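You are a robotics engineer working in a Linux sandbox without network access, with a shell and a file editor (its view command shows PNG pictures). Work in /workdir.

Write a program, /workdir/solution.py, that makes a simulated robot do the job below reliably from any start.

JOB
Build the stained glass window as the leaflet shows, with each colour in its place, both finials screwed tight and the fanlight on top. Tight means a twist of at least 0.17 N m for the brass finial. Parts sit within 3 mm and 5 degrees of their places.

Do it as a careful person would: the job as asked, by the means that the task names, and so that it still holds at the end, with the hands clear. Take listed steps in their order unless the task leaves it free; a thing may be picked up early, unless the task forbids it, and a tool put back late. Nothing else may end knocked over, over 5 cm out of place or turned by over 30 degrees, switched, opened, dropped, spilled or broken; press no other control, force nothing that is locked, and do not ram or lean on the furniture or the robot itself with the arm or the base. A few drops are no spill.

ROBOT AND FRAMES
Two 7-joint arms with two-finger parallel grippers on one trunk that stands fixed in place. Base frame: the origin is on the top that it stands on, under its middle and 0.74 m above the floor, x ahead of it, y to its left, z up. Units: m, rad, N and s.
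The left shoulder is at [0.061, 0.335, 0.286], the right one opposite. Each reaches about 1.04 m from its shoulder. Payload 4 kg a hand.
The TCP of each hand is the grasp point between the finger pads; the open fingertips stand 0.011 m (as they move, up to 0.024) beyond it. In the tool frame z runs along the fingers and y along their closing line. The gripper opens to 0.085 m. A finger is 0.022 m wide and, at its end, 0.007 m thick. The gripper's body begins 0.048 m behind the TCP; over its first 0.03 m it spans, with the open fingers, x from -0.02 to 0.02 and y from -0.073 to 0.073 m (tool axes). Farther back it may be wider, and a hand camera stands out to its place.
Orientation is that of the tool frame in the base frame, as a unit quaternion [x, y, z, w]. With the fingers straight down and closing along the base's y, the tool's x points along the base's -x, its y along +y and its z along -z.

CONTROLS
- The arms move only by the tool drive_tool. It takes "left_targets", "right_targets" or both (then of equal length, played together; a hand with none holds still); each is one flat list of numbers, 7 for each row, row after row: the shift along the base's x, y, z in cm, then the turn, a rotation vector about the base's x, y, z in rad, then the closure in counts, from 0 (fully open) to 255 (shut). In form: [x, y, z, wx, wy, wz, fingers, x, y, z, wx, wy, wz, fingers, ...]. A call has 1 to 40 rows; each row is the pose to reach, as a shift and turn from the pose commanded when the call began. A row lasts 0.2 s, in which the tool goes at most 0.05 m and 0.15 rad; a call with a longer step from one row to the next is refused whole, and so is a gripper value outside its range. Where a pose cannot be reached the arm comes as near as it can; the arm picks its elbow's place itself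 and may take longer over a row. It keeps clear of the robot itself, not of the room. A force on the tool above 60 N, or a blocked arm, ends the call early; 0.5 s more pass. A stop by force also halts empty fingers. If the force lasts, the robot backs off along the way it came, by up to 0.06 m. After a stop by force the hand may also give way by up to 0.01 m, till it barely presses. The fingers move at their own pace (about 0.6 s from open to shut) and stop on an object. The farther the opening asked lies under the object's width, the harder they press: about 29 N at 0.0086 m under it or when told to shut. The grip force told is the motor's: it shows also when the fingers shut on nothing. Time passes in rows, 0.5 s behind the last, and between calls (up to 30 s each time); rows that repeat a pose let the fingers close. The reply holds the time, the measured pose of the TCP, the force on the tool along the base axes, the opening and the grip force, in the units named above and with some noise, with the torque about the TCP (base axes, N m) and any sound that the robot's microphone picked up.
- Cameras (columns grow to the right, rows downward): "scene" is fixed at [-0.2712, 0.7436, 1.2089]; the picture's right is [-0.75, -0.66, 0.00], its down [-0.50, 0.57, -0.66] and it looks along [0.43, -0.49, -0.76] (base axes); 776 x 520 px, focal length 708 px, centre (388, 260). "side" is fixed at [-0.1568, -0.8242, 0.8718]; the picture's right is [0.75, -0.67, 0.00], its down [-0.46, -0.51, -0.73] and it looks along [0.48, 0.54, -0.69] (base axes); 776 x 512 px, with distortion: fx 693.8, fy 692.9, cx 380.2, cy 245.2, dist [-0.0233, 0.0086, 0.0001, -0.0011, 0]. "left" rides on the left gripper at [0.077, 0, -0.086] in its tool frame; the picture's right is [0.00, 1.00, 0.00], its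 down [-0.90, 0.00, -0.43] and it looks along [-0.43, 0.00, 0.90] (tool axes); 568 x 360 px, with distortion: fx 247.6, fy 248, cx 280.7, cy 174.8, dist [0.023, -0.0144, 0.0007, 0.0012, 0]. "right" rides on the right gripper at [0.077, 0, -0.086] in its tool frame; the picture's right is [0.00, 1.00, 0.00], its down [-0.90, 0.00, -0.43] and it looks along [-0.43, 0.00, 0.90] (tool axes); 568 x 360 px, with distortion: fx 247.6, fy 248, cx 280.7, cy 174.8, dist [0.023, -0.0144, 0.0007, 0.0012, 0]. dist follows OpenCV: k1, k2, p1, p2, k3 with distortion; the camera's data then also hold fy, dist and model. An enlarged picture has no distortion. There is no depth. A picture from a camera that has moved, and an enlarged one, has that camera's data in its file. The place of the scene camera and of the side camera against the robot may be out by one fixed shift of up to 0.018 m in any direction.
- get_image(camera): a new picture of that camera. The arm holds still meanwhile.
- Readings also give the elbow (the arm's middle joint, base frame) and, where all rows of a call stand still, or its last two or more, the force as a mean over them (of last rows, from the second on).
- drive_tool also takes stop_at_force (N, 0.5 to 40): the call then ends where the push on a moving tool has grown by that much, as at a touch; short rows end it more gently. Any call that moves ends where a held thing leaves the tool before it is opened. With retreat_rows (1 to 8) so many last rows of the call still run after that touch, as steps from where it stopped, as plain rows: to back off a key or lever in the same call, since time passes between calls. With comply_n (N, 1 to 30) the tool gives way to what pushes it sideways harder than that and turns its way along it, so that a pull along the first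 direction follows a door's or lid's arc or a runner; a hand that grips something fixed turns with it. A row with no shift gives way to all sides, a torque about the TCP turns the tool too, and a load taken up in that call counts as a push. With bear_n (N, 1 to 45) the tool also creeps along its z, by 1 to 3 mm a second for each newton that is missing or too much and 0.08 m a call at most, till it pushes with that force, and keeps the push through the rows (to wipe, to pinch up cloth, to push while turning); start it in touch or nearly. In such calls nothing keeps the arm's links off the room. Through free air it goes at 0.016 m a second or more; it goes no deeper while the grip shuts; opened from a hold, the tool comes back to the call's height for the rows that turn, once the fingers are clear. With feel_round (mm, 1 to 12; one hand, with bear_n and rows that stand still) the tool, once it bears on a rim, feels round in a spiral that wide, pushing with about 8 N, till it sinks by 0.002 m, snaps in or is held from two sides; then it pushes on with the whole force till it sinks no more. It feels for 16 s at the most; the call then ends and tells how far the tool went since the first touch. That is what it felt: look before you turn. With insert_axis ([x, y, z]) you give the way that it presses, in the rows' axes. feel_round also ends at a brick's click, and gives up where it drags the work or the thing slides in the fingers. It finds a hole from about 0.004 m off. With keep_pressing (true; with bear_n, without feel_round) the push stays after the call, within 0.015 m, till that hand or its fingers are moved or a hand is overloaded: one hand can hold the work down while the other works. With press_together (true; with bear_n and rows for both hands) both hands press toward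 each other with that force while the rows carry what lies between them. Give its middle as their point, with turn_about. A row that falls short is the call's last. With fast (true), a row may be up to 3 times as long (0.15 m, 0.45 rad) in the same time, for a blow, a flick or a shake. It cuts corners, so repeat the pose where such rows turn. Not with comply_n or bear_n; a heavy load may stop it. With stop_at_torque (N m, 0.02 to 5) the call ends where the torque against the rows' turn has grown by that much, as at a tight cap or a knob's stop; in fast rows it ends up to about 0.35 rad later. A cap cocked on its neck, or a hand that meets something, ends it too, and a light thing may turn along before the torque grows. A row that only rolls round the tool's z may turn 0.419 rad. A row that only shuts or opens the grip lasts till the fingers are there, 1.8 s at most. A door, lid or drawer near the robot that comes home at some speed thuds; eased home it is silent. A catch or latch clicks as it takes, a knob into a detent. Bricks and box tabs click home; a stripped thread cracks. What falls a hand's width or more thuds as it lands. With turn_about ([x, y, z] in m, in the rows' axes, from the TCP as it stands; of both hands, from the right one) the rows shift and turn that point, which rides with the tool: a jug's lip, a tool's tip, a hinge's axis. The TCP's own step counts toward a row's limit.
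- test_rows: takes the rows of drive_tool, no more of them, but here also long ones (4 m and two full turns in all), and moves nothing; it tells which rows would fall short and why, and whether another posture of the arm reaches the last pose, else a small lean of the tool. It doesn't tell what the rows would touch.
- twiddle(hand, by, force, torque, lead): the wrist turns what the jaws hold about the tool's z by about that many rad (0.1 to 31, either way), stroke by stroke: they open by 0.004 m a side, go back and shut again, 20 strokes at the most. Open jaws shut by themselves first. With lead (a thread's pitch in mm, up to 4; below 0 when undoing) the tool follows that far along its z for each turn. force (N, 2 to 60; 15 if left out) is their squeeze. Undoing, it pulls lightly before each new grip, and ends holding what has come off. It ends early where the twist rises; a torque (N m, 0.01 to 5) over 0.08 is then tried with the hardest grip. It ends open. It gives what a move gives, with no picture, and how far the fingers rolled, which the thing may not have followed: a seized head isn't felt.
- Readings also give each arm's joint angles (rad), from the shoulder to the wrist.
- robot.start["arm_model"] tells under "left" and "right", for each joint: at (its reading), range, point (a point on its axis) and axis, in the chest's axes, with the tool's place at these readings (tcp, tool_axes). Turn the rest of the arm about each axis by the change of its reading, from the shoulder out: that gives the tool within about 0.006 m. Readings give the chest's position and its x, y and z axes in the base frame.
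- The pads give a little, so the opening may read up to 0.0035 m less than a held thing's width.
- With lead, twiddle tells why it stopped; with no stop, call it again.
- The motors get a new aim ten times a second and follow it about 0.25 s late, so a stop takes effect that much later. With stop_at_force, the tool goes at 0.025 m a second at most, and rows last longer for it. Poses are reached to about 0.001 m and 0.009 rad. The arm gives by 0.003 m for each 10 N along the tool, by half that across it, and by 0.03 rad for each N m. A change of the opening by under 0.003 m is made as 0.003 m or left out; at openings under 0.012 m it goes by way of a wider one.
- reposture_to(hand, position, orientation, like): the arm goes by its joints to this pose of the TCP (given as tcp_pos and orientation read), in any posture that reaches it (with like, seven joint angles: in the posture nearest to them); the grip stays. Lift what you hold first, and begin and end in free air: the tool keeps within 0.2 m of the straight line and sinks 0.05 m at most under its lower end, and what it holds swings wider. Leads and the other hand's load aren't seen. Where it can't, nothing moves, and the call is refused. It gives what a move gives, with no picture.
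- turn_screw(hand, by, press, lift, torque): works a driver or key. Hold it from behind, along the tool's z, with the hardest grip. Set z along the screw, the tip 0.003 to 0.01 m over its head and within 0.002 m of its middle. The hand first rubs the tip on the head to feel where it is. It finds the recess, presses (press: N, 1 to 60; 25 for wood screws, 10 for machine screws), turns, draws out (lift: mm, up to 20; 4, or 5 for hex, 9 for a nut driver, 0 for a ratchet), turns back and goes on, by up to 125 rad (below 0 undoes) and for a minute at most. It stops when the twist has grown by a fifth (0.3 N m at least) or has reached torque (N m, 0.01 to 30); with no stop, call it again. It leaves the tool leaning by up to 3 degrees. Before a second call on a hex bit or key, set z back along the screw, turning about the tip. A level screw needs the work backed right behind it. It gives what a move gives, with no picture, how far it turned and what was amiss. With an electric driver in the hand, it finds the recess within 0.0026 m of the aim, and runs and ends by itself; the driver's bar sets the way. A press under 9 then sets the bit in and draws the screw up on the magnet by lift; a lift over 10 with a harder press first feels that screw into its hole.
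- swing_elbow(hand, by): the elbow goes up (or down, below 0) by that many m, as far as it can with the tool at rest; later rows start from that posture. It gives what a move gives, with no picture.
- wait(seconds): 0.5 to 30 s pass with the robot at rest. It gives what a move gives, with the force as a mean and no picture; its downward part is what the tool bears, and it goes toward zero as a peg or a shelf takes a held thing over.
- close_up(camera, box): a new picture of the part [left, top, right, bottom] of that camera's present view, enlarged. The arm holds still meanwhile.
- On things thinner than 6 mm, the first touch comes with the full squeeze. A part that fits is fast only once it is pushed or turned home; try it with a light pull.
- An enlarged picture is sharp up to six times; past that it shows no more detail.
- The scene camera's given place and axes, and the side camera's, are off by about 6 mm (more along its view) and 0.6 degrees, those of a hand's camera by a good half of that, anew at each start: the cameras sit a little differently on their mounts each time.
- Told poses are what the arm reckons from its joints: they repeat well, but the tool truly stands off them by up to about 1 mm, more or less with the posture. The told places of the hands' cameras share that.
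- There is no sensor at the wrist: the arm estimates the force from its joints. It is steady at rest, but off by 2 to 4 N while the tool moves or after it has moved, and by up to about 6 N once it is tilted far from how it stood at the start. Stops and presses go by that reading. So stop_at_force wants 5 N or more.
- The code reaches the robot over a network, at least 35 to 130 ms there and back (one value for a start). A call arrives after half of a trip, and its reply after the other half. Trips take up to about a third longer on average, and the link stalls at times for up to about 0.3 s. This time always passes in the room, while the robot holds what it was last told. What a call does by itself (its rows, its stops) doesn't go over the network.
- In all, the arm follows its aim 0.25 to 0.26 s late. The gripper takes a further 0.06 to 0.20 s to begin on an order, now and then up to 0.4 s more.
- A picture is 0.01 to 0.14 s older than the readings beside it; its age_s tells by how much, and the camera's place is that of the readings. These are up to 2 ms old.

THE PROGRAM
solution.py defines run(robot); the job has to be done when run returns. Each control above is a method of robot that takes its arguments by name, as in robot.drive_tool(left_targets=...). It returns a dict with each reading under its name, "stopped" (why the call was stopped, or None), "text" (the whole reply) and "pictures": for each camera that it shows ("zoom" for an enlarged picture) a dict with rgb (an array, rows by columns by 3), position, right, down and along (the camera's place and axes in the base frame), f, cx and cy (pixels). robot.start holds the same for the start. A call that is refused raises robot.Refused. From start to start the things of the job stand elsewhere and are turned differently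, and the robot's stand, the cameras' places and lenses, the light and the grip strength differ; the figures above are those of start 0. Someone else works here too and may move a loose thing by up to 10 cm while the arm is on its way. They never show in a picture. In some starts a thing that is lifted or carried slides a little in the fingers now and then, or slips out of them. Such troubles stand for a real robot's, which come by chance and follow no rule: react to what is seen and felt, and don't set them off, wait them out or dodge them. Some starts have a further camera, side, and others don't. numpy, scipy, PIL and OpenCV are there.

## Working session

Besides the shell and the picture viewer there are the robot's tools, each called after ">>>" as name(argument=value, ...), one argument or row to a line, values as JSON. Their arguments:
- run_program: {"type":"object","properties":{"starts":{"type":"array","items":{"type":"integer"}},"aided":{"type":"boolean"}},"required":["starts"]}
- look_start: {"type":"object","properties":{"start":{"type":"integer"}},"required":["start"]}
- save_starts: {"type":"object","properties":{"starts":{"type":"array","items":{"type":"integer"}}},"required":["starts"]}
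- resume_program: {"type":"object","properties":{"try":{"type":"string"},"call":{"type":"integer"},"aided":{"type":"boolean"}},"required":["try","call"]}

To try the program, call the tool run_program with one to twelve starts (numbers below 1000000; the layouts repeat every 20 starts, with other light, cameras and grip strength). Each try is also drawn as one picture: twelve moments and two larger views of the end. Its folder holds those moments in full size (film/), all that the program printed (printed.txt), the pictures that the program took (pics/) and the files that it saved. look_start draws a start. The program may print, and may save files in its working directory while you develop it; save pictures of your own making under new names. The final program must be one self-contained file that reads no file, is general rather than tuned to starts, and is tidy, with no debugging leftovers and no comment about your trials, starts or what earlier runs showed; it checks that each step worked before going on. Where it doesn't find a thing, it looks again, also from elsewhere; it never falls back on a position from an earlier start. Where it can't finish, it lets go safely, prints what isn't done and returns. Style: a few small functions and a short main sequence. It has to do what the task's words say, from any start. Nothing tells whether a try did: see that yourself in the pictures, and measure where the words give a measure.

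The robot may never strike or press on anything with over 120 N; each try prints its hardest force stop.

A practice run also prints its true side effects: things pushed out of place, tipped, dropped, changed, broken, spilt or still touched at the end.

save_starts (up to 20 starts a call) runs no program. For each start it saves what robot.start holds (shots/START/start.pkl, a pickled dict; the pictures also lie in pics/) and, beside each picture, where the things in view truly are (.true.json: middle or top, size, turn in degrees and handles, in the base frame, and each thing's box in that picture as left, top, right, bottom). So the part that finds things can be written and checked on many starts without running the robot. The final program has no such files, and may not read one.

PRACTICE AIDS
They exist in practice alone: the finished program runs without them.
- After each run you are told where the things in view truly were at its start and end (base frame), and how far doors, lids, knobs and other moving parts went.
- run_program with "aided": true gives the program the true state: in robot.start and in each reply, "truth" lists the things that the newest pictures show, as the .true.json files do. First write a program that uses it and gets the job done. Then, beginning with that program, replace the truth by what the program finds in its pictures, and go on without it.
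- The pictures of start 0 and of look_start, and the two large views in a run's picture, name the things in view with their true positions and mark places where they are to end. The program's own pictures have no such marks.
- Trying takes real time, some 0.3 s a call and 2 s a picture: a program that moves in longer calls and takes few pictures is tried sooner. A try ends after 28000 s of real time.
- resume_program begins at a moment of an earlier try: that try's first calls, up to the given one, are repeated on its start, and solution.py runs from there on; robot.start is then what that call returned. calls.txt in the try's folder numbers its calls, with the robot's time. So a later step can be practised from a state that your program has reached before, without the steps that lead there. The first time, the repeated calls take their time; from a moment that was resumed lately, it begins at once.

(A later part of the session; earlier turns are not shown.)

```bash
cd /workdir && W=210 ./pr 029_start60 'unreachable\|posture' | sed -n '/#63[0-9]/,/#900/p' | head -120
```

```text
#632 t=759     drive_tool stopped in row 1 (right hand): the force on the tool changed by as muc []
#635 t=762     drive_tool stopped in row 1 (right hand): the force on the tool changed by as muc []
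#638 t=764     drive_tool stopped in row 1 (right hand): the force on the tool changed by as muc []
#641 t=767     drive_tool stopped in row 1 (right hand): the force on the tool changed by as muc []
#644 t=770     drive_tool stopped in row 1 (right hand): the force on the tool changed by as muc []
#647 t=773     drive_tool stopped in row 1 (right hand): the force on the tool changed by as muc []
#650 t=775     drive_tool stopped in row 1 (right hand): the force on the tool changed by as muc []
#653 t=778     drive_tool stopped in row 1 (right hand): the force on the tool changed by as muc []
#656 t=782     drive_tool stopped in row 1 (right hand): the force on the tool changed by as muc []
#659 t=784     drive_tool stopped in row 1 (right hand): the force on the tool changed by as muc []
#661 t=786    NOT IN [ -0.58  -0.92 129.52]
#664 t=788    frame q 0.91 moved [ 0.1  -0.01 -0.01 -0.02] pic 105
#664 t=788    held q 0.45 moved [-0.03 -0.02 -0.   -0.01  0.02 -0.02] 
#664 t=788    lean [0.26 0.33]
#667 t=792     drive_tool stopped in row 1 (right hand): the force on the tool changed by as muc []
#670 t=795     drive_tool stopped in row 1 (right hand): the force on the tool changed by as muc []
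#673 t=797     drive_tool stopped in row 1 (right hand): the force on the tool changed by as muc []
#676 t=801     drive_tool stopped in row 1 (right hand): the force on the tool changed by as muc []
#679 t=804     drive_tool stopped in row 1 (right hand): the force on the tool changed by as muc []
#682 t=806     drive_tool stopped in row 1 (right hand): the force on the tool changed by as muc []
#685 t=809     drive_tool stopped in row 1 (right hand): the force on the tool changed by as muc []
#688 t=812     drive_tool stopped in row 1 (right hand): the force on the tool changed by as muc []
#691 t=814     drive_tool stopped in row 1 (right hand): the force on the tool changed by as muc []
#694 t=817     drive_tool stopped in row 1 (right hand): the force on the tool changed by as muc []
#697 t=819     drive_tool stopped in row 1 (right hand): the force on the tool changed by as muc []
#699 t=821    NOT IN [ -0.45  -0.95 128.93]
the green pane does not go in
#701 t=823 set down green pane [ 255.44 -419.52    7.82   -0.13    0.06    0.17]
#707 t=831     drive_tool stopped in row 2 (right hand): the force on the tool changed by as muc []
#708 t=832     drive_tool stopped in row 1 (right hand): the force on the tool changed by as muc []
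#773 t=906 sits in survey green pane False 0.02
#773 t=906 survey: frame [390.88  27.96  -0.12] leaflet [ 530.12 -409.59    0.04] 9 loose of 10 pic 123
#773 t=906      fanlight [495. 309.  52.] up [ 0. -0.  1.] 0.89 
#773 t=906      finial [290. 275.  25.] up [-0.02  0.01  1.  ] 0.95 
#773 t=906      finial [284. 327.  21.] up [ 0.23 -0.95  0.22] 0.89 
#773 t=906      rail [355. 458.  22.] up [-0.07 -0.01  1.  ] 0.82 
#773 t=906      red pane [ 402. -421.   32.] up [0.08 0.02 1.  ] 0.58 
#773 t=906 ==== place green pane [30.25 80.  ]
no green pane is found within reach
#835 t=987 sits in survey green pane False 0.04
#835 t=987 survey: frame [391.08  27.95  -0.05] leaflet [ 530.12 -409.59    0.04] 9 loose of 10 pic 141
#835 t=987      fanlight [495. 310.  52.] up [-0. -0.  1.] 0.94 
#835 t=987      finial [290. 275.  26.] up [ 0.01 -0.02  1.  ] 0.95 
#835 t=987      finial [284. 327.  21.] up [ 0.21 -0.96  0.16] 0.83 
#835 t=987      rail [355. 458.  21.] up [-0.07 -0.01  1.  ] 0.82 
#835 t=987      yellow pane [ 479. -421.   32.] up [ 0.02 -0.02  1.  ] 0.57 
#835 t=987 ==== place green pane [30.25 80.  ]
no green pane is found within reach
#897 t=1064 sits in survey green pane False 0.03
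#897 t=1064 survey: frame [391.22  28.11  -0.1 ] leaflet [ 530.12 -409.59    0.04] 9 loose of 10 pic 159
#897 t=1064      fanlight [495. 309.  52.] up [0.01 0.   1.  ] 0.9 
#897 t=1064      finial [290. 274.  26.] up [ 0.02 -0.01  1.  ] 0.97 
#897 t=1064      finial [283. 328.  20.] up [ 0.21 -0.97  0.12] 0.88 
#897 t=1064      rail [355. 458.  21.] up [-0.07 -0.    1.  ] 0.82 
#897 t=1064      yellow pane [ 478. -421.   30.] up [0.04 0.02 1.  ] 0.57 
#897 t=1064 ==== place green pane [30.25 80.  ]
no green pane is found within reach
#959 t=1142 sits in survey green pane False 0.22
#959 t=1142 survey: frame [390.86  28.14  -0.06] leaflet [ 530.12 -409.59    0.04] 9 loose of 10 pic 177
#959 t=1142      fanlight [495. 309.  52.] up [ 0. -0.  1.] 0.93 
#959 t=1142      finial [290. 275.  26.] up [-0.03  0.    1.  ] 0.96 
#959 t=1142      finial [284. 328.  20.] up [ 0.25 -0.95  0.16] 0.89 
#959 t=1142      rail [355. 457.  23.] up [-0.13 -0.18  0.97] 0.82 
#959 t=1142 ==== place green pane [30.25 80.  ]
no green pane is found within reach
#1021 t=1223 sits in survey green pane False 0.03
#1021 t=1223 survey: frame [390.96  27.83  -0.05] leaflet [ 530.12 -409.59    0.04] 9 loose of 10 pic 195
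#1021 t=1223      fanlight [495. 310.  52.] up [ 0. -0.  1.] 0.93 
#1021 t=1223      finial [290. 275.  26.] up [-0.03  0.01  1.  ] 0.99 
#1021 t=1223      finial [284. 327.  21.] up [ 0.25 -0.95  0.17] 0.88 
#1021 t=1223      rail [355. 456.  24.] up [-0.14 -0.21  0.97] 0.82 
#1021 t=1223 ==== place green pane [30.25 80.  ]
no green pane is found within reach
#1083 t=1296 sits in survey green pane False 0.01
#1083 t=1296 survey: frame [391.09  27.71  -0.03] leaflet [ 530.12 -409.59    0.04] 9 loose of 10 pic 213
#1083 t=1296      fanlight [495. 310.  51.] up [0.01 0.   1.  ] 0.94 
#1083 t=1296      finial [290. 274.  24.] up [ 0.04 -0.05  1.  ] 0.99 
#1083 t=1296      finial [284. 328.  20.] up [ 0.26 -0.95  0.18] 0.9 
#1083 t=1296      rail [355. 456.  23.] up [-0.14 -0.23  0.96] 0.76 
#1083 t=1296 ==== place green pane [30.25 80.  ]
no green pane is found within reach
#1145 t=1371 sits in survey green pane False 0.05
#1145 t=1371 survey: frame [391.23  27.98  -0.13] leaflet [ 530.12 -409.59    0.04] 9 loose of 10 pic 231
#1145 t=1371      fanlight [496. 310.  51.] up [ 0.01 -0.    1.  ] 0.92 
#1145 t=1371      finial [290. 275.  25.] up [-0.03 -0.    1.  ] 0.94 
#1145 t=1371      finial [284. 328.  20.] up [ 0.22 -0.97  0.13] 0.88 
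#1145 t=1371      rail [355. 456.  23.] up [-0.14 -0.25  0.96] 0.8 
#1145 t=1371 ==== place green pane [30.25 80.  ]
no green pane is found within reach
#1207 t=1457 sits in survey green pane False 0.02
#1207 t=1457 survey: frame [391.21  28.05  -0.05] leaflet [ 530.12 -409.59    0.04] 9 loose of 10 pic 249
#1207 t=1457      fanlight [495. 309.  52.] up [0. 0. 1.] 0.94 
#1207 t=1457      finial [290. 274.  24.] up [ 0.02 -0.07  1.  ] 0.98 
#1207 t=1457      finial [284. 327.  20.] up [ 0.26 -0.96  0.14] 0.89 
#1207 t=1457      rail [355. 456.  24.] up [-0.14 -0.2   0.97] 0.79 
#1207 t=1457      yellow pane [ 478. -421.   31.] up [0.06 0.03 1.  ] 0.57 
#1207 t=1457 ==== place green pane [30.25 80.  ]
no green pane is found within reach
#1269 t=1541 sits in survey green pane False 0.01
#1269 t=1541 survey: frame [390.97  27.99  -0.  ] leaflet [ 530.12 -409.59    0.04] 9 loose of 10 pic 267
#1269 t=1541      fanlight [495. 309.  52.] up [ 0. -0.  1.] 0.92 
#1269 t=1541      finial [290. 274.  25.] up [ 0.   -0.03  1.  ] 0.95 
#1269 t=1541      finial [283. 327.  20.] up [ 0.24 -0.95  0.19] 0.84 
#1269 t=1541      rail [355. 457.  23.] up [-0.1  -0.1   0.99] 0.81 
#1269 t=1541      yellow pane [ 477. -421.   32.] up [0.09 0.03 1.  ] 0.54 
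#1269 t=1541 ==== place green pane [30.25 80.  ]
no green pane is found within reach
#1331 t=1623 sits in survey green pane False 0.01
#1331 t=1623 survey: frame [390.85  28.09  -0.12] leaflet [ 530.12 -409.59    0.04] 9 loose of 10 pic 285
#1331 t=1623      fanlight [495. 310.  51.] up [ 0. -0.  1.] 0.95 
#1331 t=1623      finial [290. 274.  25.] up [ 0.03 -0.05  1.  ] 0.98 
#1331 t=1623      finial [284. 327.  20.] up [ 0.25 -0.95  0.17] 0.86 
#1331 t=1623      rail [355. 458.  21.] up [-0.07  0.    1.  ] 0.79 
#1331 t=1623 ==== place green pane [30.25 80.  ]
no green pane is found within reach
ENOUGH
real 2175
peak MB 251 cpu 437
```

View /workdir/runs/029_start60/film.png

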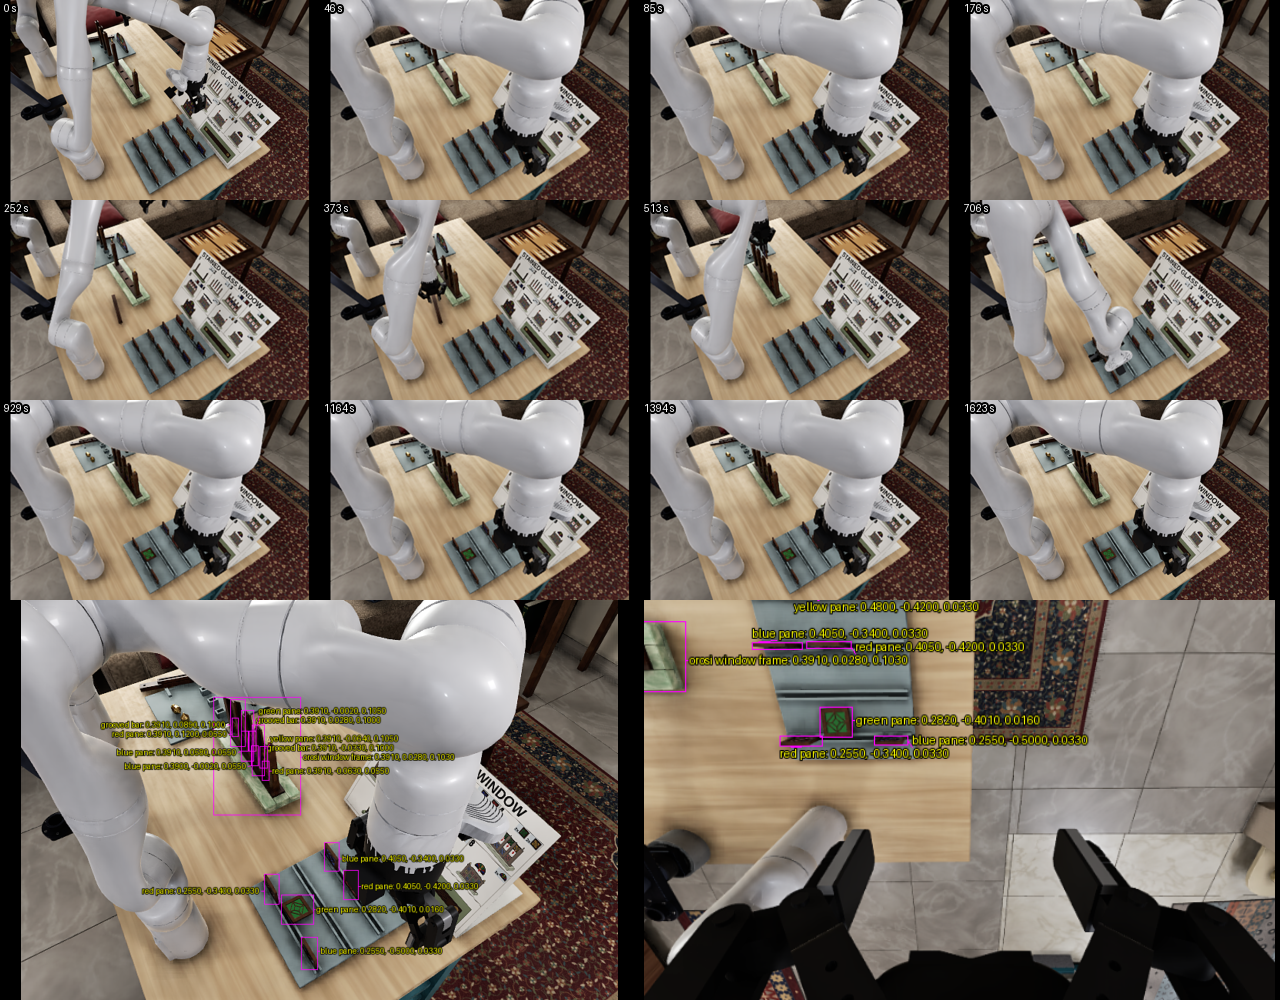

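```bash
cd /workdir && cat src/5_bench.py src/6_plan.py
```

```text
# ---------------------------------------------------------------- the table

PATTERN = (("red", "blue", "blue", "red"), ("yellow", "green", "green", "yellow"), ("blue", "red", "red", "blue"))
ROBOT = Shape(lathe((65, 0), (65, 700)), *[lathe(*rings, y=y) + (60, 0, 0) for y in (-335, 335)
                                           for rings in (((50, 0), (50, 200)), ((75, 200), (75, 360)))], spacing=12)
HOLDERS = {"bar": Shape(box(14, 14, (0, 22)), spacing=8), "pane": Shape(box(8, 40, (0, 18)), spacing=8),
           "fanlight": Shape(box(8, 70, (0, 16)), spacing=8)}


def places(frame):
    """The parts of the finished window, in the leaflet's order."""
    spots = [("bar", PITCH * k, 6, None) for k in (-1, 0, 1)]
    spots += [("pane", PITCH * (k - 1.5), SILL_TOP + 50 * row, colour)
              for row, panes in enumerate(PATTERN) for k, colour in enumerate(panes)]
    spots += [("rail", 0, POST_TOP, None), *[("finial", POST_Y * s, RAIL_TOP, None) for s in (-1, 1)],
              ("fanlight", 0, RAIL_TOP, None)]
    return [Part(kind, shift(0, y, z), frame, colour) for kind, y, z, colour in spots]


class Bench:
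    """What is known of the table: the frame, the parts built in, the loose ones and the things around."""

    def __init__(self, robot):
        self.arms = [Arm(robot, name) for name in ("left", "right")]
        self.frame, self.leaflet = Part("frame", np.eye(4)), None
        self.open_places, self.built, self.loose, self.tried = places(self.frame), [], [], []
        self.fixtures = [Part("robot", np.eye(4), shape=ROBOT), Part("slab", np.eye(4), self.frame)]

    def other(self, arm):
        return self.arms[arm is self.arms[0]]

    def in_sight(self, arm):
        """What may spoil an outline in an arm's pictures."""
        other = self.other(arm)
        return list(filter(None, [self.frame, self.leaflet, *self.built, *self.loose, other.held and hand_at(other.pose, other.width)]))

    def clear(self, arm, bodies, margin, apart_from=None):
        """Whether the bodies all keep a margin from the table and the things on it."""
        things = [thing for thing in self.in_sight(arm) + self.fixtures if thing is not apart_from]
        return all(body.bottom > min(margin, 0.5) and all(separation(body, thing) > margin for thing in things) for body in bodies)

    def accept(self, place):
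        """Notes that a place is filled."""
        self.loose = [part for part in self.loose if part is not self.tried[-1].part]
        self.open_places.remove(place)
        self.built.append(place)
        self.tried.clear()

    def use(self, arm):
        """Makes an arm ready, and gets the other one out of the way unless it holds something out."""
        if not self.other(arm).held:
            self.other(arm).park()
        arm.unwind()

    def routes(self, arm, start, goal, width, load=None):
        """The clear ways for a hand from one pose to another, the lowest first; load is a part and its pose in the hand."""
        def keeps(poses, margin):
            bodies = (body for pose in poses for body in [hand_at(pose, width)] + ([Part(load[0].kind, pose @ load[1])] if load else []))
            return self.clear(arm, bodies, margin, load and load[0])

        margins = [margin for margin in (20, 8, 3) if keeps((start, goal), margin + 2)][:2] or [-2]
        detours = (False, True) if min(-start[2, 2], -goal[2, 2]) < 0.95 else (False,)
        for margin, upright, height in itertools.product(margins, detours, [0, *np.arange(max(start[2, 3], goal[2, 3]), 470, 30)]):
            path = arm.way(start, goal, height, upright)
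            if keeps([pose for a, b in zip([start] + path, path) for pose in between(a, b, 25, 0.2)], margin):
                yield path

    def go(self, arm, goal, *onward):
        """Takes a hand, with what it holds, to a pose from which it can reach onward; tells whether there is a way."""
        for path in self.routes(arm, arm.aim, goal, arm.width, arm.held and (arm.held, arm.held.local)):
            if arm.reaches(*path, *onward):
                for pose in (pose for a, b in zip([arm.aim] + path, path) for pose in between(a, b, 200, 0.9)):
                    arm.follow(pose)
                    arm.raise_elbow()
                return True
        return False

    def travel(self, arm, goal, *onward):
        """Goes to a pose, if need be from a fresh posture."""
        arm.unwind()
        if not (self.go(arm, goal, *onward) or arm.park() and self.go(arm, goal, *onward)):
            raise Mishap(f"the {arm.name} arm has no clear way")


def sweep(arm, stray):
    """Pictures of an arm's half of the table, from places that stray from the usual ones by so many mm."""
    views, random = [], np.random.default_rng(stray)
    for k, y in enumerate(np.linspace(470 if arm.side > 0 else 570, 30, 9)):
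        spot = np.array([(340, 220 if y < 230 else 150, 540)[k % 3], y * arm.side, 390]) + random.uniform(-1, 1, 3) * (stray, stray, 0)
        pose = hand_pose(spot, 180 - 90 * arm.side + random.uniform(-stray, stray) / 2, -15)
        if arm.reaches(pose):
            arm.follow(pose)
            views.append(arm.look())
    arm.park()
    return views


def line_up(arm, views):
    """Shifts a hand's camera sideways until its open fingers show as each other's mirror image."""
    def shade(points):
        pixels = np.mean([view.project(carry(view.hand, points))[0] for view in views], axis=0, dtype=np.float32)
        return cv2.remap(ground, pixels[None], None, cv2.INTER_LINEAR)

    ground = np.max([view.rgb.mean(2, dtype=np.float32) for view in views], axis=0)
    ground, spots = np.minimum(ground, 0.8 * np.median(ground)), np.mgrid[11:12, 25:75:0.5, -8:12].reshape(3, -1).T
    off = min(np.arange(-10, 10, 0.2), key=lambda y: np.abs(shade(spots + (0, y, 0)) - shade(spots * (1, -1, 1) + (0, y, 0))).mean())
    arm.camera_error = arm.camera_error @ shift(x=-off)


def calibrate(arm, frame, views):
    """Looks at the empty frame from all round, which tells how the hand's camera really sits."""
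    arm.follow(hand_pose(frame.pose[:3, 3] + (0, 100 * arm.side, 390), 180 - 90 * arm.side))
    for yaw, x, y in ((90, 100, -50), (90, -80, -50), (180, 40, 0), (270, -80, 50), (270, 100, 50)):
        arm.follow(hand_pose(frame.pose[:3, 3] + (x, y * arm.side, 290), 180 + (yaw - 180) * arm.side))
        views.append(arm.look())
    arm.park()
    own = [view for view in views if view.arm is arm]
    for reach in (9, 5, 4):
        line_up(arm, own)
        quality = fit(frame, own, [], (5, 5, 0.1, 0.02, 0.02, 2), reach=reach, arm=arm)
    return quality


def find_frame(bench, views):
    """Finds the frame and the leaflet anew."""
    space = Space(views)
    poses = [frame.pose @ turn(z=180 * (frame.pose[0, 0] < 0)) for _ in range(3) for frame in space.candidates("frame", 2)]
    if not poses or best_fit(bench.frame, poses, views, bench.built, (5, 5, 0.1, 0.02, 0.02, 2), reach=12) < 0.2 or \
            not bench.built and min(calibrate(arm, bench.frame, views) for arm in bench.arms) < 0.6:
        raise Mishap("the frame is not found")
    space.explain(bench.frame)
    for drawings in space.candidates("drawings", 1):
        bench.leaflet = Part("leaflet", drawings.pose)


def sits(bench, place, views, needed):
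    """Whether the views show a part sitting in a place, with the needed share of its outline."""
    seen = Part(place.kind, place.local, bench.frame)
    quality = fit(seen, views, [bench.frame, *bench.built], (0.5, 0.5, 3, 1, 1, 0.3), reach=4)
    off = seen.middle - place.middle
    return quality > needed and norm(off[:2]) < 3 and -6 < off[2] < 3      # it can't sit too low, but may seem to from above


def survey(bench, stray):
    """Looks the table over and brings up to date where the loose parts are."""
    views = [view for arm in bench.arms for view in sweep(arm, stray)]
    if not bench.leaflet or fit(bench.frame, views, bench.built, (3, 3, 0.1, 0.02, 0.02, 1)) < 0.5:
        find_frame(bench, views)
    if bench.tried and bench.open_places[0].kind != "finial" and sits(bench, bench.open_places[0], views, 0.6):
        bench.accept(bench.open_places[0])
    known = [bench.frame, bench.leaflet, *bench.built]
    kept = [part for part in bench.loose if part.bearer is None and identify(part, views, known + bench.loose) > 0.6]
    wanted = Counter(place.kind for place in bench.open_places) - Counter(part.kind for part in kept)
    bench.loose = kept + find_parts(views, known + kept, wanted)
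    for part in bench.loose:
        if part.kind == "pane":
            part.colour = glass_colour(part, views, bench.loose)
        if part.kind in HOLDERS and part.pose[2, 2] > 0.98 and part.bottom > 2 and not bench.built and part not in kept:
            bench.fixtures.append(Part("holder", shift(z=-part.pose[2, 3]) @ part.pose, shape=HOLDERS[part.kind]))


# ---------------------------------------------------------------- choosing a grip

# contact: where the pads meet the part, as a tool frame in its axes; width: the part's there; opening: the fingers' beforehand
Grip = namedtuple("Grip", "contact width opening")
# hand: the pose that takes the part; held: the part's pose in that hand; goal: the pose that the part is brought to
Plan = namedtuple("Plan", "arm part grip hand held goal purpose")
HOVER = shift(z=-70)
ENTRY = {"bar": SILL_TOP, "pane": POST_TOP, "rail": 206, "finial": 204, "fanlight": 204}      # where a part meets its place


def grips(width, spots, leans, across=np.eye(4), slack=16):
    """Grips at (y, z) spots of a part, leaned about the closing line, which is the x axis of across."""
    return [Grip(shift(0, *spot) @ across @ turn(x=lean * sign) @ hand_pose((0, 0, 0), yaw), width, min(width + slack, 85))
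            for lean in leans for spot in spots for sign in {1, -1 if lean else 1} for yaw in (90, 270)]


SIDEWAYS = (90, 70, 110)
BUILDING = {"bar": grips(18, [(0, 152)], (0, 15)), "pane": grips(6, [(0, 38)], (0, 15, 30, 45, 55)),
            "rail": grips(24, [(y, 15) for y in (0, 30, -30, 60, -60)], (0,)), "finial": grips(24, [(0, 18)], (0,)),
            "fanlight": grips(6, [(y, 68) for y in (0, 25, -25)], (0, 15), slack=40)}
FALLEN = {"bar": [grip for across in (np.eye(4), turn(z=90)) for grip in grips(18, [(0, z) for z in (90, 65, 40, 125, 155)], SIDEWAYS, across)],
          "pane": grips(50, [(0, 13)], SIDEWAYS + (130, 145), turn(z=90)), "finial": grips(24, [(0, 18)], SIDEWAYS + (125, 135, 55, 150, 165)),
          "rail": [grip for a in (90, -90) for grip in grips(24, [(65, 12), (-65, 12)], (0, 20), turn(y=a))],
          "fanlight": [grip for a in (90, -90) for grip in grips(74, [(56, 37), (-56, 37)], (0, 25), turn(y=a))]}
RAISING = grips(24, [(0, 18)], (45, 35, 55))      # from these a lying finial can be stood up
LAID = {"finial": [shift(z=12) @ turn(x=-90), shift(z=12) @ turn(x=90), shift(z=25) @ turn(x=130)],
        "bar": [shift(y=-90 * way, z=9) @ turn(x=-90 * way) @ turn(z=roll) for way in (-1, 1) for roll in (0, 90)]}


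def grasp(grip, depth=12.0):
    """A part's pose in a hand whose fingertips reach so far past the contact."""
    return inv(grip.contact @ shift(z=depth - fingertip(grip.width)))


def take(part, pose, grip, tilt):
    """The hand's pose for a grip, and the part's pose in that hand; None where the fingers can't get at it.

    On the table the fingers close along a line with the given tilt, and turn the part square to it.
    """
    if part.kind == "fanlight" and part.bearer is None and pose[2, 2] > 0.97:      # the closing fingers stand it up
        pose = turned(pose, Rotation.align_vectors([(0, 0, 1)], [pose[:3, 2]])[0])
    contact, depth = pose @ grip.contact, 12.0
    if part.bearer is None:
        closing = contact[:3, 1]
        if abs(closing[2]) > 0.6 or contact[2, 2] > -0.5:
            return None
        contact = turned(contact, Rotation.align_vectors([closing * (1, 1, 0)], [closing])[0]) @ turn(x=tilt)
        room = contact[2, 3] - np.abs(contact[2, :2]) @ (11, grip.width / 2 + 10) - part.bottom - 1
        depth = min(depth, room / -contact[2, 2])
    return (contact @ shift(z=depth - fingertip(grip.width)), grasp(grip, depth)) if depth > 1 else None


def free_spots(bench, arm):
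    """Places on the bare table beside the frame."""
    return [carry(bench.frame.pose, (x, y * arm.side, 0)) for x in (130, -120, 195) for y in (60, -30, 130)]


def release_pose(bench, arm, place, grip):
    """The lowest pose over its place to which a pane can be brought; from there it slides down its grooves."""
    for rise in range(0, int(POST_TOP - 20 - place.local[2, 3]), 5):
        if bench.clear(arm, [hand_at(place.pose @ shift(z=rise) @ inv(grasp(grip)), grip.opening)], 1):
            return place.pose @ shift(z=rise)


def held_out(arm, grip, kind, meeting):
    """The pose in which one hand offers a part to the other, both leaning toward their own sides."""
    giving, taking = grip.contact[:3, 2], BUILDING[kind][0].contact[:3, 2]
    rotation = Rotation.align_vectors([(0, 0, -1), (0, -arm.side, 0)], [giving + taking, giving - taking])[0]
    return pose_of(meeting, rotation) @ shift(*-BUILDING[kind][0].contact[:3, 3])


def can_be_taken_over(bench, plan):
    """Whether the other hand can get at a part where it is held out."""
    taker, giving = bench.other(plan.arm), hand_at(plan.goal @ inv(plan.held), plan.grip.width)
    hands = ((plan.goal @ inv(grasp(grip)), grip.opening) for grip in BUILDING[plan.part.kind])
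    return any(taker.may_reach(hand) and taker.may_reach(hand @ HOVER) and separation(hand_at(hand, width), giving) > 6 for hand, width in hands)


def to_build(bench, arm, place):
    """Grips that build a part in, each with the pose that the part is brought to."""
    if place.kind != "pane":
        return [(grip, place.pose, "build") for grip in BUILDING[place.kind]]
    found = [(grip, release_pose(bench, arm, place, grip), "build") for grip in BUILDING["pane"]]
    return sorted((option for option in found if option[1] is not None), key=lambda option: option[1][2, 3])


def to_raise(bench, arm, place):
    """Grips by which a lying finial is stood up, or any other lying part is offered to the other hand."""
    if place.kind == "finial":
        return [(grip, shift(*spot) @ turn(z=yaw), "set down")
                for grip in RAISING for spot in free_spots(bench, arm) for yaw in (0, 90, 180, 270)]
    meetings = carry(bench.frame.pose, [(150, 0, 200), (150, 0, 300), (60, 0, 360)])
    return [(grip, held_out(arm, grip, place.kind, meeting), "hand over") for meeting in meetings for grip in FALLEN[place.kind]]


def to_move(bench, arm, place):
    """Grips by which a part that lies badly is laid on a free spot."""
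    return [(grip, shift(*spot) @ turn(z=90 - 90 * arm.side) @ pose, "set down")
            for pose in LAID.get(place.kind, []) for grip in FALLEN[place.kind] for spot in free_spots(bench, arm)]


def plans(bench, place, parts):
    """The ways of bringing one of the parts nearer to a place, the most direct ones first."""
    arms = sorted((arm for arm in bench.arms if not arm.held), key=lambda arm: -arm.side * sum(part.middle[1] for part in parts))
    stages = [(1, (0,), to_build), *itertools.product([None], ((0,), (20, -20)), (to_build, to_raise, to_move))]
    for (poses, tilts, options), arm in itertools.product(stages, arms):      # at first the part keeps the way that it faces
        for (grip, goal, purpose), part in itertools.product(options(bench, arm, place), parts):
            taken = filter(None, (take(part, pose, grip, tilt) for pose in twins(part, 30)[:poses] for tilt in tilts))
            yield from sorted((Plan(arm, part, grip, hand, held, goal, purpose) for hand, held in taken), key=effort)


def effort(plan):
    """A measure of how far a plan turns the hand, and how near it takes the wrist to its stops."""
    last = plan.goal @ inv(plan.held)
    return np.degrees(norm(gap(plan.hand, last)[1])) + sum(4 * max(abs(plan.arm.posture(pose)[2] - 175) - 100, 0) for pose in (plan.hand, last))


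def feasible(bench, plan, margin):
    """Whether the hand has reach and room, with a margin where it takes the part, and also where it brings it."""
    arm, part, last, width = plan.arm, plan.part, plan.goal @ inv(plan.held), plan.grip.opening
    if not all(map(arm.may_reach, (plan.hand, plan.hand @ HOVER, last))):
        return False
    taking = [hand_at(plan.hand @ shift(z=-back), width) for back in (0, 20, 45, 70)] + [hand_at(plan.hand, plan.grip.width)]
    if not bench.clear(arm, taking, margin, part) or separation(taking[0], part) < 1:
        return False
    if plan.purpose != "build" and not (bench.clear(arm, [hand_at(last, width), hand_at(last @ HOVER, width)], 15, part)
                                        and bench.clear(arm, [Part(part.kind, shift(z=5) @ plan.goal)], 25)):
        return False
    if plan.purpose == "hand over" and not can_be_taken_over(bench, plan):
        return False
    bench.use(arm)
    lifted, over = shift(z=40) @ plan.hand, shift(z=max(ENTRY[part.kind] - plan.goal[2, 3], 0) * (plan.purpose == "build") + 30) @ last
    coming = next(bench.routes(arm, arm.aim, plan.hand @ HOVER, width), None)
    going = coming and next(bench.routes(arm, lifted, over, plan.grip.width, None if part.bearer else (part, plan.held)), None)
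    return bool(going) and arm.reaches(*coming, plan.hand, lifted, *going, last, last @ shift(z=-40))


def first_plan(bench, place, parts):
    """The best feasible plan.

    Failing that, the arms take a fresh posture; then a way that failed twice will do, and last a tight spot
    in which the barely open fingers may brush something.
    """
    for failures, tight in ((1, False), (1, False), (99, False), (2, True)):
        for plan in plans(bench, place, parts):
            if tight:
                plan = plan._replace(grip=plan.grip._replace(opening=plan.grip.width + 8))
            alike = [old for old in bench.tried if norm(gap(old.hand, plan.hand)[0]) < 15 and angle(old.hand[:3, 2], plan.hand[:3, 2]) < 8]
            if len(alike) <= failures and feasible(bench, plan, -4 if tight else 1.5):
                return plan
        for arm in bench.arms:
            if not arm.held:
                arm.park()
    raise Mishap(f"no {place} is found within reach")
```

```bash
cd /workdir && cat src/1_geometry.py src/2_vision.py
```

```text
"""Builds the stained glass window of the leaflet.

Lengths are in mm, poses are 4 x 4 matrices in the base frame. A part's own axes are those it has in
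the window: x across the window, y along it, z up, with the origin under its middle.
"""
import contextlib
import functools
import itertools
from collections import Counter, namedtuple

import cv2
import numpy as np
from numpy.linalg import inv, norm
from scipy.spatial import ConvexHull
from scipy.spatial.transform import Rotation


# ---------------------------------------------------------------- poses and shapes

def pose_of(position, rotation):
    pose = np.eye(4)
    pose[:3, :3], pose[:3, 3] = rotation.as_matrix(), position
    return pose


def shift(x=0.0, y=0.0, z=0.0):
    return pose_of((x, y, z), Rotation.identity())


def turn(x=0.0, y=0.0, z=0.0):
    return pose_of((0, 0, 0), Rotation.from_rotvec((x, y, z), degrees=True))


def motion(six):
    """The pose for a shift in mm followed by a rotation vector in degrees."""
    return shift(*six[:3]) @ turn(*six[3:])


def carry(pose, points):
    return np.asarray(points, float) @ pose[:3, :3].T + pose[:3, 3]


def gap(start, end):
    """The shift (mm) and the turn (rad) from one pose to another, in base axes."""
    return end[:3, 3] - start[:3, 3], Rotation.from_matrix(end[:3, :3] @ start[:3, :3].T).as_rotvec()


def between(start, end, step, twist):
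    """Poses on the straight way from start to end, at most step mm and twist rad apart."""
    way, spin = gap(start, end)
    count = int(max(norm(way) / step, norm(spin) / twist)) + 1
    first = Rotation.from_matrix(start[:3, :3])
    return [pose_of(start[:3, 3] + way * k, Rotation.from_rotvec(spin * k) * first)
            for k in np.arange(1, count + 1) / count]


def turned(pose, rotation):
    """A pose turned on the spot by a rotation in base axes."""
    return pose_of(pose[:3, 3], rotation * Rotation.from_matrix(pose[:3, :3]))


def angle(a, b):
    return np.degrees(np.arccos(np.clip(np.dot(a, b) / norm(a) / norm(b), -1, 1)))


def box(xs, ys, zs):
    """Corners of a box; a single number stands for plus and minus that much."""
    return np.array(list(itertools.product(*[(-s, s) if np.isscalar(s) else s for s in (xs, ys, zs)])), float)


def lathe(*rings, y=0.0, sides=12):
    """Corners of an upright round solid, from (radius, height) pairs."""
    turns = np.arange(sides) * 2 * np.pi / sides
    return np.array([(r * np.cos(a), y + r * np.sin(a), z) for r, z in rings for a in turns])


class Shape:
    """A union of convex solids, with points sampled along their edges."""

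    def __init__(self, *solids, spacing=2.5):
        self.solids, self.corners, self.planes, samples = solids, np.vstack(solids), [], []
        self.middle = (self.corners.min(0) + self.corners.max(0)) / 2
        self.radius = norm(self.corners - self.middle, axis=1).max()
        for solid in solids:
            hull = ConvexHull(solid)
            normals = hull.equations[:, :3]
            self.planes.append(np.unique(hull.equations.round(4), axis=0))
            for i, j in ((i, j) for i, near in enumerate(hull.neighbors) for j in near if i < j):
                if normals[i] @ normals[j] < 0.9999:
                    a, b = solid[np.intersect1d(hull.simplices[i], hull.simplices[j])]
                    count = int(norm(b - a) / spacing) + 2
                    samples += [(a + (b - a) * (k + 0.5) / count, (b - a) / norm(b - a), normals[i], normals[j])
                                for k in range(count)]
        self.edges, self.tangents, self.left_faces, self.right_faces = np.array(samples).transpose(1, 0, 2)

    def distance(self, points):
        """About how far points lie outside the shape (below 0: inside)."""
        return np.min([(points @ planes[:, :3].T + planes[:, 3]).max(1) for planes in self.planes], axis=0)


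PITCH = 60.5       # from bar to bar
POST_Y = 125.0     # from the frame's middle to a stud
SILL_TOP, POST_TOP, RAIL_TOP = 30.0, 180.0, 194.0
FOOT = 14.0        # the straight part under the fanlight's arc
ARC = [(x, 75 * np.cos(a), FOOT + 75 * np.sin(a)) for x in (-3.1, 3.1) for a in np.linspace(0, np.pi, 25)]
SHAPES = {
    "frame": Shape(np.vstack([box(19.5, 146, (23, 25.5)), box(9, 135, (14, SILL_TOP))]),
                   *[box(9, (113 * s, 135 * s), (SILL_TOP, POST_TOP)) for s in (-1, 1)],
                   *[lathe((3, POST_TOP), (3, 204.5), y=POST_Y * s) for s in (-1, 1)]),
    "bar": Shape(np.vstack([box(6, 2, (0,)), box(8.8, 4.8, (6, 23))]), box(9, 8.8, (23, 173.8)),
                 lathe((2.5, 173.8), (2.5, 181), (0.6, 186.5), sides=8)),
    "pane": Shape(box(3.1, 24.8, (0.3, 49.7))),
    "rail": Shape(box(12, 140, (0, 14)), box(9.5, 81.5, (14, 24))),
    "slot": Shape(box(3.6, 76, (23.5, 24))),
    "finial": Shape(lathe((9, 0), (9, 3), (6, 7)), lathe((6, 7), (12.3, 12.5), (12.3, 23.5), (0.8, 39.3))),
    "fanlight": Shape(np.vstack([box(3.1, 75, (0,)), ARC])),
    "slab": Shape(box(50, 165, (0, 24)), spacing=8),
    "leaflet": Shape(np.vstack([box((0, 170), 212, (0,)), box((150, 155), 212, (265,))]), spacing=8),
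    "drawings": Shape(*[carry(turn(y=30), box(4, *spans)) for spans in (((68, 138), (28, 75)), ((-180, -19), (38, 59)))]),
}


# ---------------------------------------------------------------- pictures

class Part:
    """A thing with a pose, told from whatever bears it: the table (None), the frame or a hand."""

    def __init__(self, kind, local, bearer=None, colour=None, shape=None):
        self.kind, self.local, self.bearer, self.colour = kind, local, bearer, colour
        self.shape, self.home = shape or SHAPES[kind], None

    def __str__(self):
        return f"{self.colour} {self.kind}" if self.colour else self.kind

    @property
    def pose(self):
        return self.local if self.bearer is None else self.bearer.pose @ self.local

    @property
    def middle(self):
        return carry(self.pose, self.shape.middle)

    @property
    def bottom(self):
        return carry(self.pose, self.shape.corners)[:, 2].min()

    def put(self, pose, bearer):
        self.bearer, self.local = bearer, pose if bearer is None else inv(bearer.pose) @ pose

    def solids(self):
        return [carry(self.pose, solid) for solid in self.shape.solids]


def separation(one, other):
    """About how far two things are apart, up to 40 mm."""
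    if norm(one.middle - other.middle) > one.shape.radius + other.shape.radius + 40:
        return 40.0
    least = 40.0
    for a, b in ((one, other), (other, one)):
        points = carry(inv(b.pose) @ a.pose, a.shape.edges)
        points = points[((points > b.shape.corners.min(0) - 40) & (points < b.shape.corners.max(0) + 40)).all(1)]
        least = b.shape.distance(points).min(initial=least)
    return least


class View:
    """A picture from a hand's camera, free of distortion, with the fingers masked out."""

    def __init__(self, picture, arm):
        self.arm, self.hand = arm, arm.pose
        axes = np.array([picture[key] for key in ("right", "down", "along")]).T
        self.told = pose_of(1000 * np.array(picture["position"]), Rotation.from_matrix(axes))
        self.lens = np.array([[picture["f"], 0, picture["cx"] - 0.5],
                              [0, picture.get("fy", picture["f"]), picture["cy"] - 0.5], [0, 0, 1]])
        rgb = cv2.undistort(np.float32(picture["rgb"]), self.lens, np.array(picture.get("dist", [0.0] * 5)))
        rgb = cv2.GaussianBlur(rgb, (0, 0), 0.7)
        self.rgb = np.uint8(rgb + 0.5)
        # Shade leaves this tint as it is. It is the same for table and trays, higher for wood and lower for brass.
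        self.tint = np.log(rgb + 4) @ np.float32([1, -2, 1])
        self.masked = self.draw([carry(arm.pose, solid) for solid in fingers(arm.width, 3)])
        self.masked[:3], self.masked[-3:], self.masked[:, :3], self.masked[:, -3:] = 1, 1, 1, 1

    @property
    def pose(self):
        return self.told @ self.arm.camera_error

    def project(self, points):
        """The pixels and depths of points."""
        inside = carry(inv(self.pose), points)
        depth = np.maximum(inside[:, 2], 3.0)
        return inside[:, :2] / depth[:, None] * self.lens.diagonal()[:2] + self.lens[:2, 2], depth

    def draw(self, solids):
        """A mask of the pixels that convex solids cover."""
        mask = np.zeros(self.tint.shape, np.uint8)
        for solid in solids:
            pixels, depth = self.project(solid)
            if depth.max() > 20:
                outline = cv2.convexHull(np.clip(pixels, -8000, 8000).astype(np.float32))
                cv2.fillConvexPoly(mask, np.round(outline * 4).astype(np.int32), 1, shift=2)
        return mask

    def shows(self, points):
        return sample(self.masked, self.project(points)[0]) == 0

    def hidden(self, part, others):
        """A mask of where the fingers or other parts keep a part's outline from showing."""
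        return self.masked | self.draw([solid for other in others if other is not part for solid in other.solids()])


def sample(image, pixels):
    """An image's values at pixels; beyond its border the border's own."""
    index = np.clip(np.rint(pixels), 0, np.array(image.shape[1::-1]) - 1).astype(int)
    return image[index[..., 1], index[..., 0]]


def outline(view, part, covered):
    """Where the part should stand out against a bright ground: points, their pixels and outward normals."""
    shape, pose = part.shape, part.pose
    rays = shape.edges - carry(inv(pose), view.pose[:3, 3])
    rim = (rays * shape.left_faces).sum(1) * (rays * shape.right_faces).sum(1) < 0
    if part.bearer is None and part.kind in ("bar", "pane", "fanlight") and pose[2, 2] > 0.9:
        rim &= shape.edges[:, 2] > 14      # the foot is hidden in its holder
    points = carry(pose, shape.edges[rim])
    pixels, depth = view.project(points)
    along = view.project(carry(pose, (shape.edges + shape.tangents)[rim]))[0] - pixels
    outward = view.project(carry(pose, (shape.edges + shape.left_faces + shape.right_faces)[rim]))[0] - pixels
    normals = along[:, ::-1] * (1, -1) / (norm(along, axis=1, keepdims=True) + 1e-9)
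    normals *= np.sign((normals * outward).sum(1, keepdims=True))
    scale = view.lens[0, 0] / depth
    probes = pixels[:, None] + normals[:, None] * np.stack([2 + 0 * scale, 3 + 1.5 * scale], 1)[..., None]
    clear = ~sample(covered, probes).any(1) & (sample(view.masked, pixels) == 0)
    return points[clear], pixels[clear], normals[clear], scale[clear]


def edge_offsets(view, pixels, normals, reach, part):
    """How far along its normal, within reach pixels, each pixel meets the end of a part's wood or brass."""
    steps = np.arange(-np.ceil(reach.max()) - 2.5, np.ceil(reach.max()) + 2.6, 0.5)
    lines = (pixels[:, None] + normals[:, None] * steps[:, None]).astype(np.float32)
    rgb, tint = (np.float32(cv2.remap(image, lines, None, cv2.INTER_LINEAR, borderMode=cv2.BORDER_REPLICATE))
                 for image in (view.rgb, view.tint))
    change = norm(rgb[:, 5:-1] - rgb[:, 1:-5], axis=2)
    inner, outer = rgb[:, 2:-6], rgb[:, 6:-2]
    contrast = change[:, 1:-1] / (norm(inner + outer, axis=2) + 35)
    shadowed = part.kind != "slot" and not isinstance(part.bearer, Arm)      # only the tint tells a part from its shadow
    fading = (tint[:, :-8] - tint[:, 8:]) * (-1 if part.kind == "finial" else shadowed)
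    likely = np.clip(fading / 0.2 + 0.2 * (outer[..., 2] > inner[..., 2]), 0, 1)
    peaks = (change[:, 1:-1] >= change[:, :-2]) & (change[:, 1:-1] > change[:, 2:])
    merit = peaks * contrast * likely * np.maximum(1 - (steps[4:-4] / (reach[:, None] + 0.5)) ** 2, 0)
    rows, best = np.arange(len(pixels)), merit.argmax(1)
    before, peak, after = (change[rows, best + k] for k in range(3))
    offsets = steps[best + 4] + 0.25 * (after - before) / np.maximum(2 * peak - before - after, 1e-6)
    return np.where(merit.max(1) > 0.03, offsets, np.nan)


def misfits(view, part, hidden, reach):
    """The outline's misfit in mm, with its points and the directions in space that it is measured in."""
    points, pixels, normals, scale = outline(view, part, hidden | view.draw(part.solids()))
    if not len(points):
        return np.zeros(0), points, points, scale
    offsets = edge_offsets(view, pixels, normals, np.maximum(reach * scale, 2), part)
    inside = carry(inv(view.pose), points)
    directions = np.c_[normals, -(normals * inside[:, :2]).sum(1) / inside[:, 2]] @ view.pose[:3, :3].T
    return offsets / scale, points, directions, scale


def leverage(pose, points, directions):
    """How a small motion about a pose's axes moves points in their directions."""
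    turning = np.cross(points - pose[:3, 3], directions) * np.radians(1)
    return np.c_[directions @ pose[:3, :3], turning @ pose[:3, :3]]


def fit(part, views, others, slack, pivot=None, reach=6.0, arm=None):
    """Moves the part until its outline lies on the views' edges; returns the share that does.

    slack is how far it may be off, in mm and degrees, about its pivot. With an arm, the error of that
    arm's camera is fitted as well, such that it stays lined up with the fingertips.
    """
    about, tips = shift(*(part.shape.middle if pivot is None else pivot)), shift(0, 22, 108)
    stiffness = 1 / np.r_[slack, np.array([0.001, 3, 3, 0.4, 0.4, 0.4]) * (1 if arm else 1e-6)] ** 2
    moved, masks = np.zeros(12), [view.hidden(part, others) for view in views]
    for width in reach * np.array([1, 1, 0.7, 0.5, 0.35, 0.25, 0.2]):
        matrix, wanted = np.diag(stiffness), -stiffness * moved
        for view, hidden in zip(views, masks):
            offsets, points, directions, scale = misfits(view, part, hidden, width)
            rows = np.c_[leverage(part.pose @ about, points, directions), -leverage(view.pose @ tips, points, directions)]
            noise = 0.3 + 0.7 / scale
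            weights = np.nan_to_num(1 / (1 + (offsets / np.maximum(width / 2, 0.5 / scale)) ** 2) ** 2 / noise ** 2)
            matrix += rows.T @ (rows * weights[:, None])
            wanted += rows.T @ (weights * np.nan_to_num(offsets))
        change = np.linalg.solve(matrix, wanted)
        moved += change
        part.local = part.local @ about @ motion(change[:6]) @ inv(about)
        if arm:
            arm.camera_error = arm.camera_error @ tips @ motion(change[6:]) @ inv(tips)
    return agreement(part, views, masks)


def agreement(part, views, masks):
    """The share of the part's outline that lies on an edge in the views."""
    found = [misfits(view, part, hidden, 1.5) for view, hidden in zip(views, masks)]
    close = np.concatenate([np.abs(offsets) < 0.5 + 0.7 / scale for offsets, _, _, scale in found])
    return close.sum() / (len(close) + 5)
```

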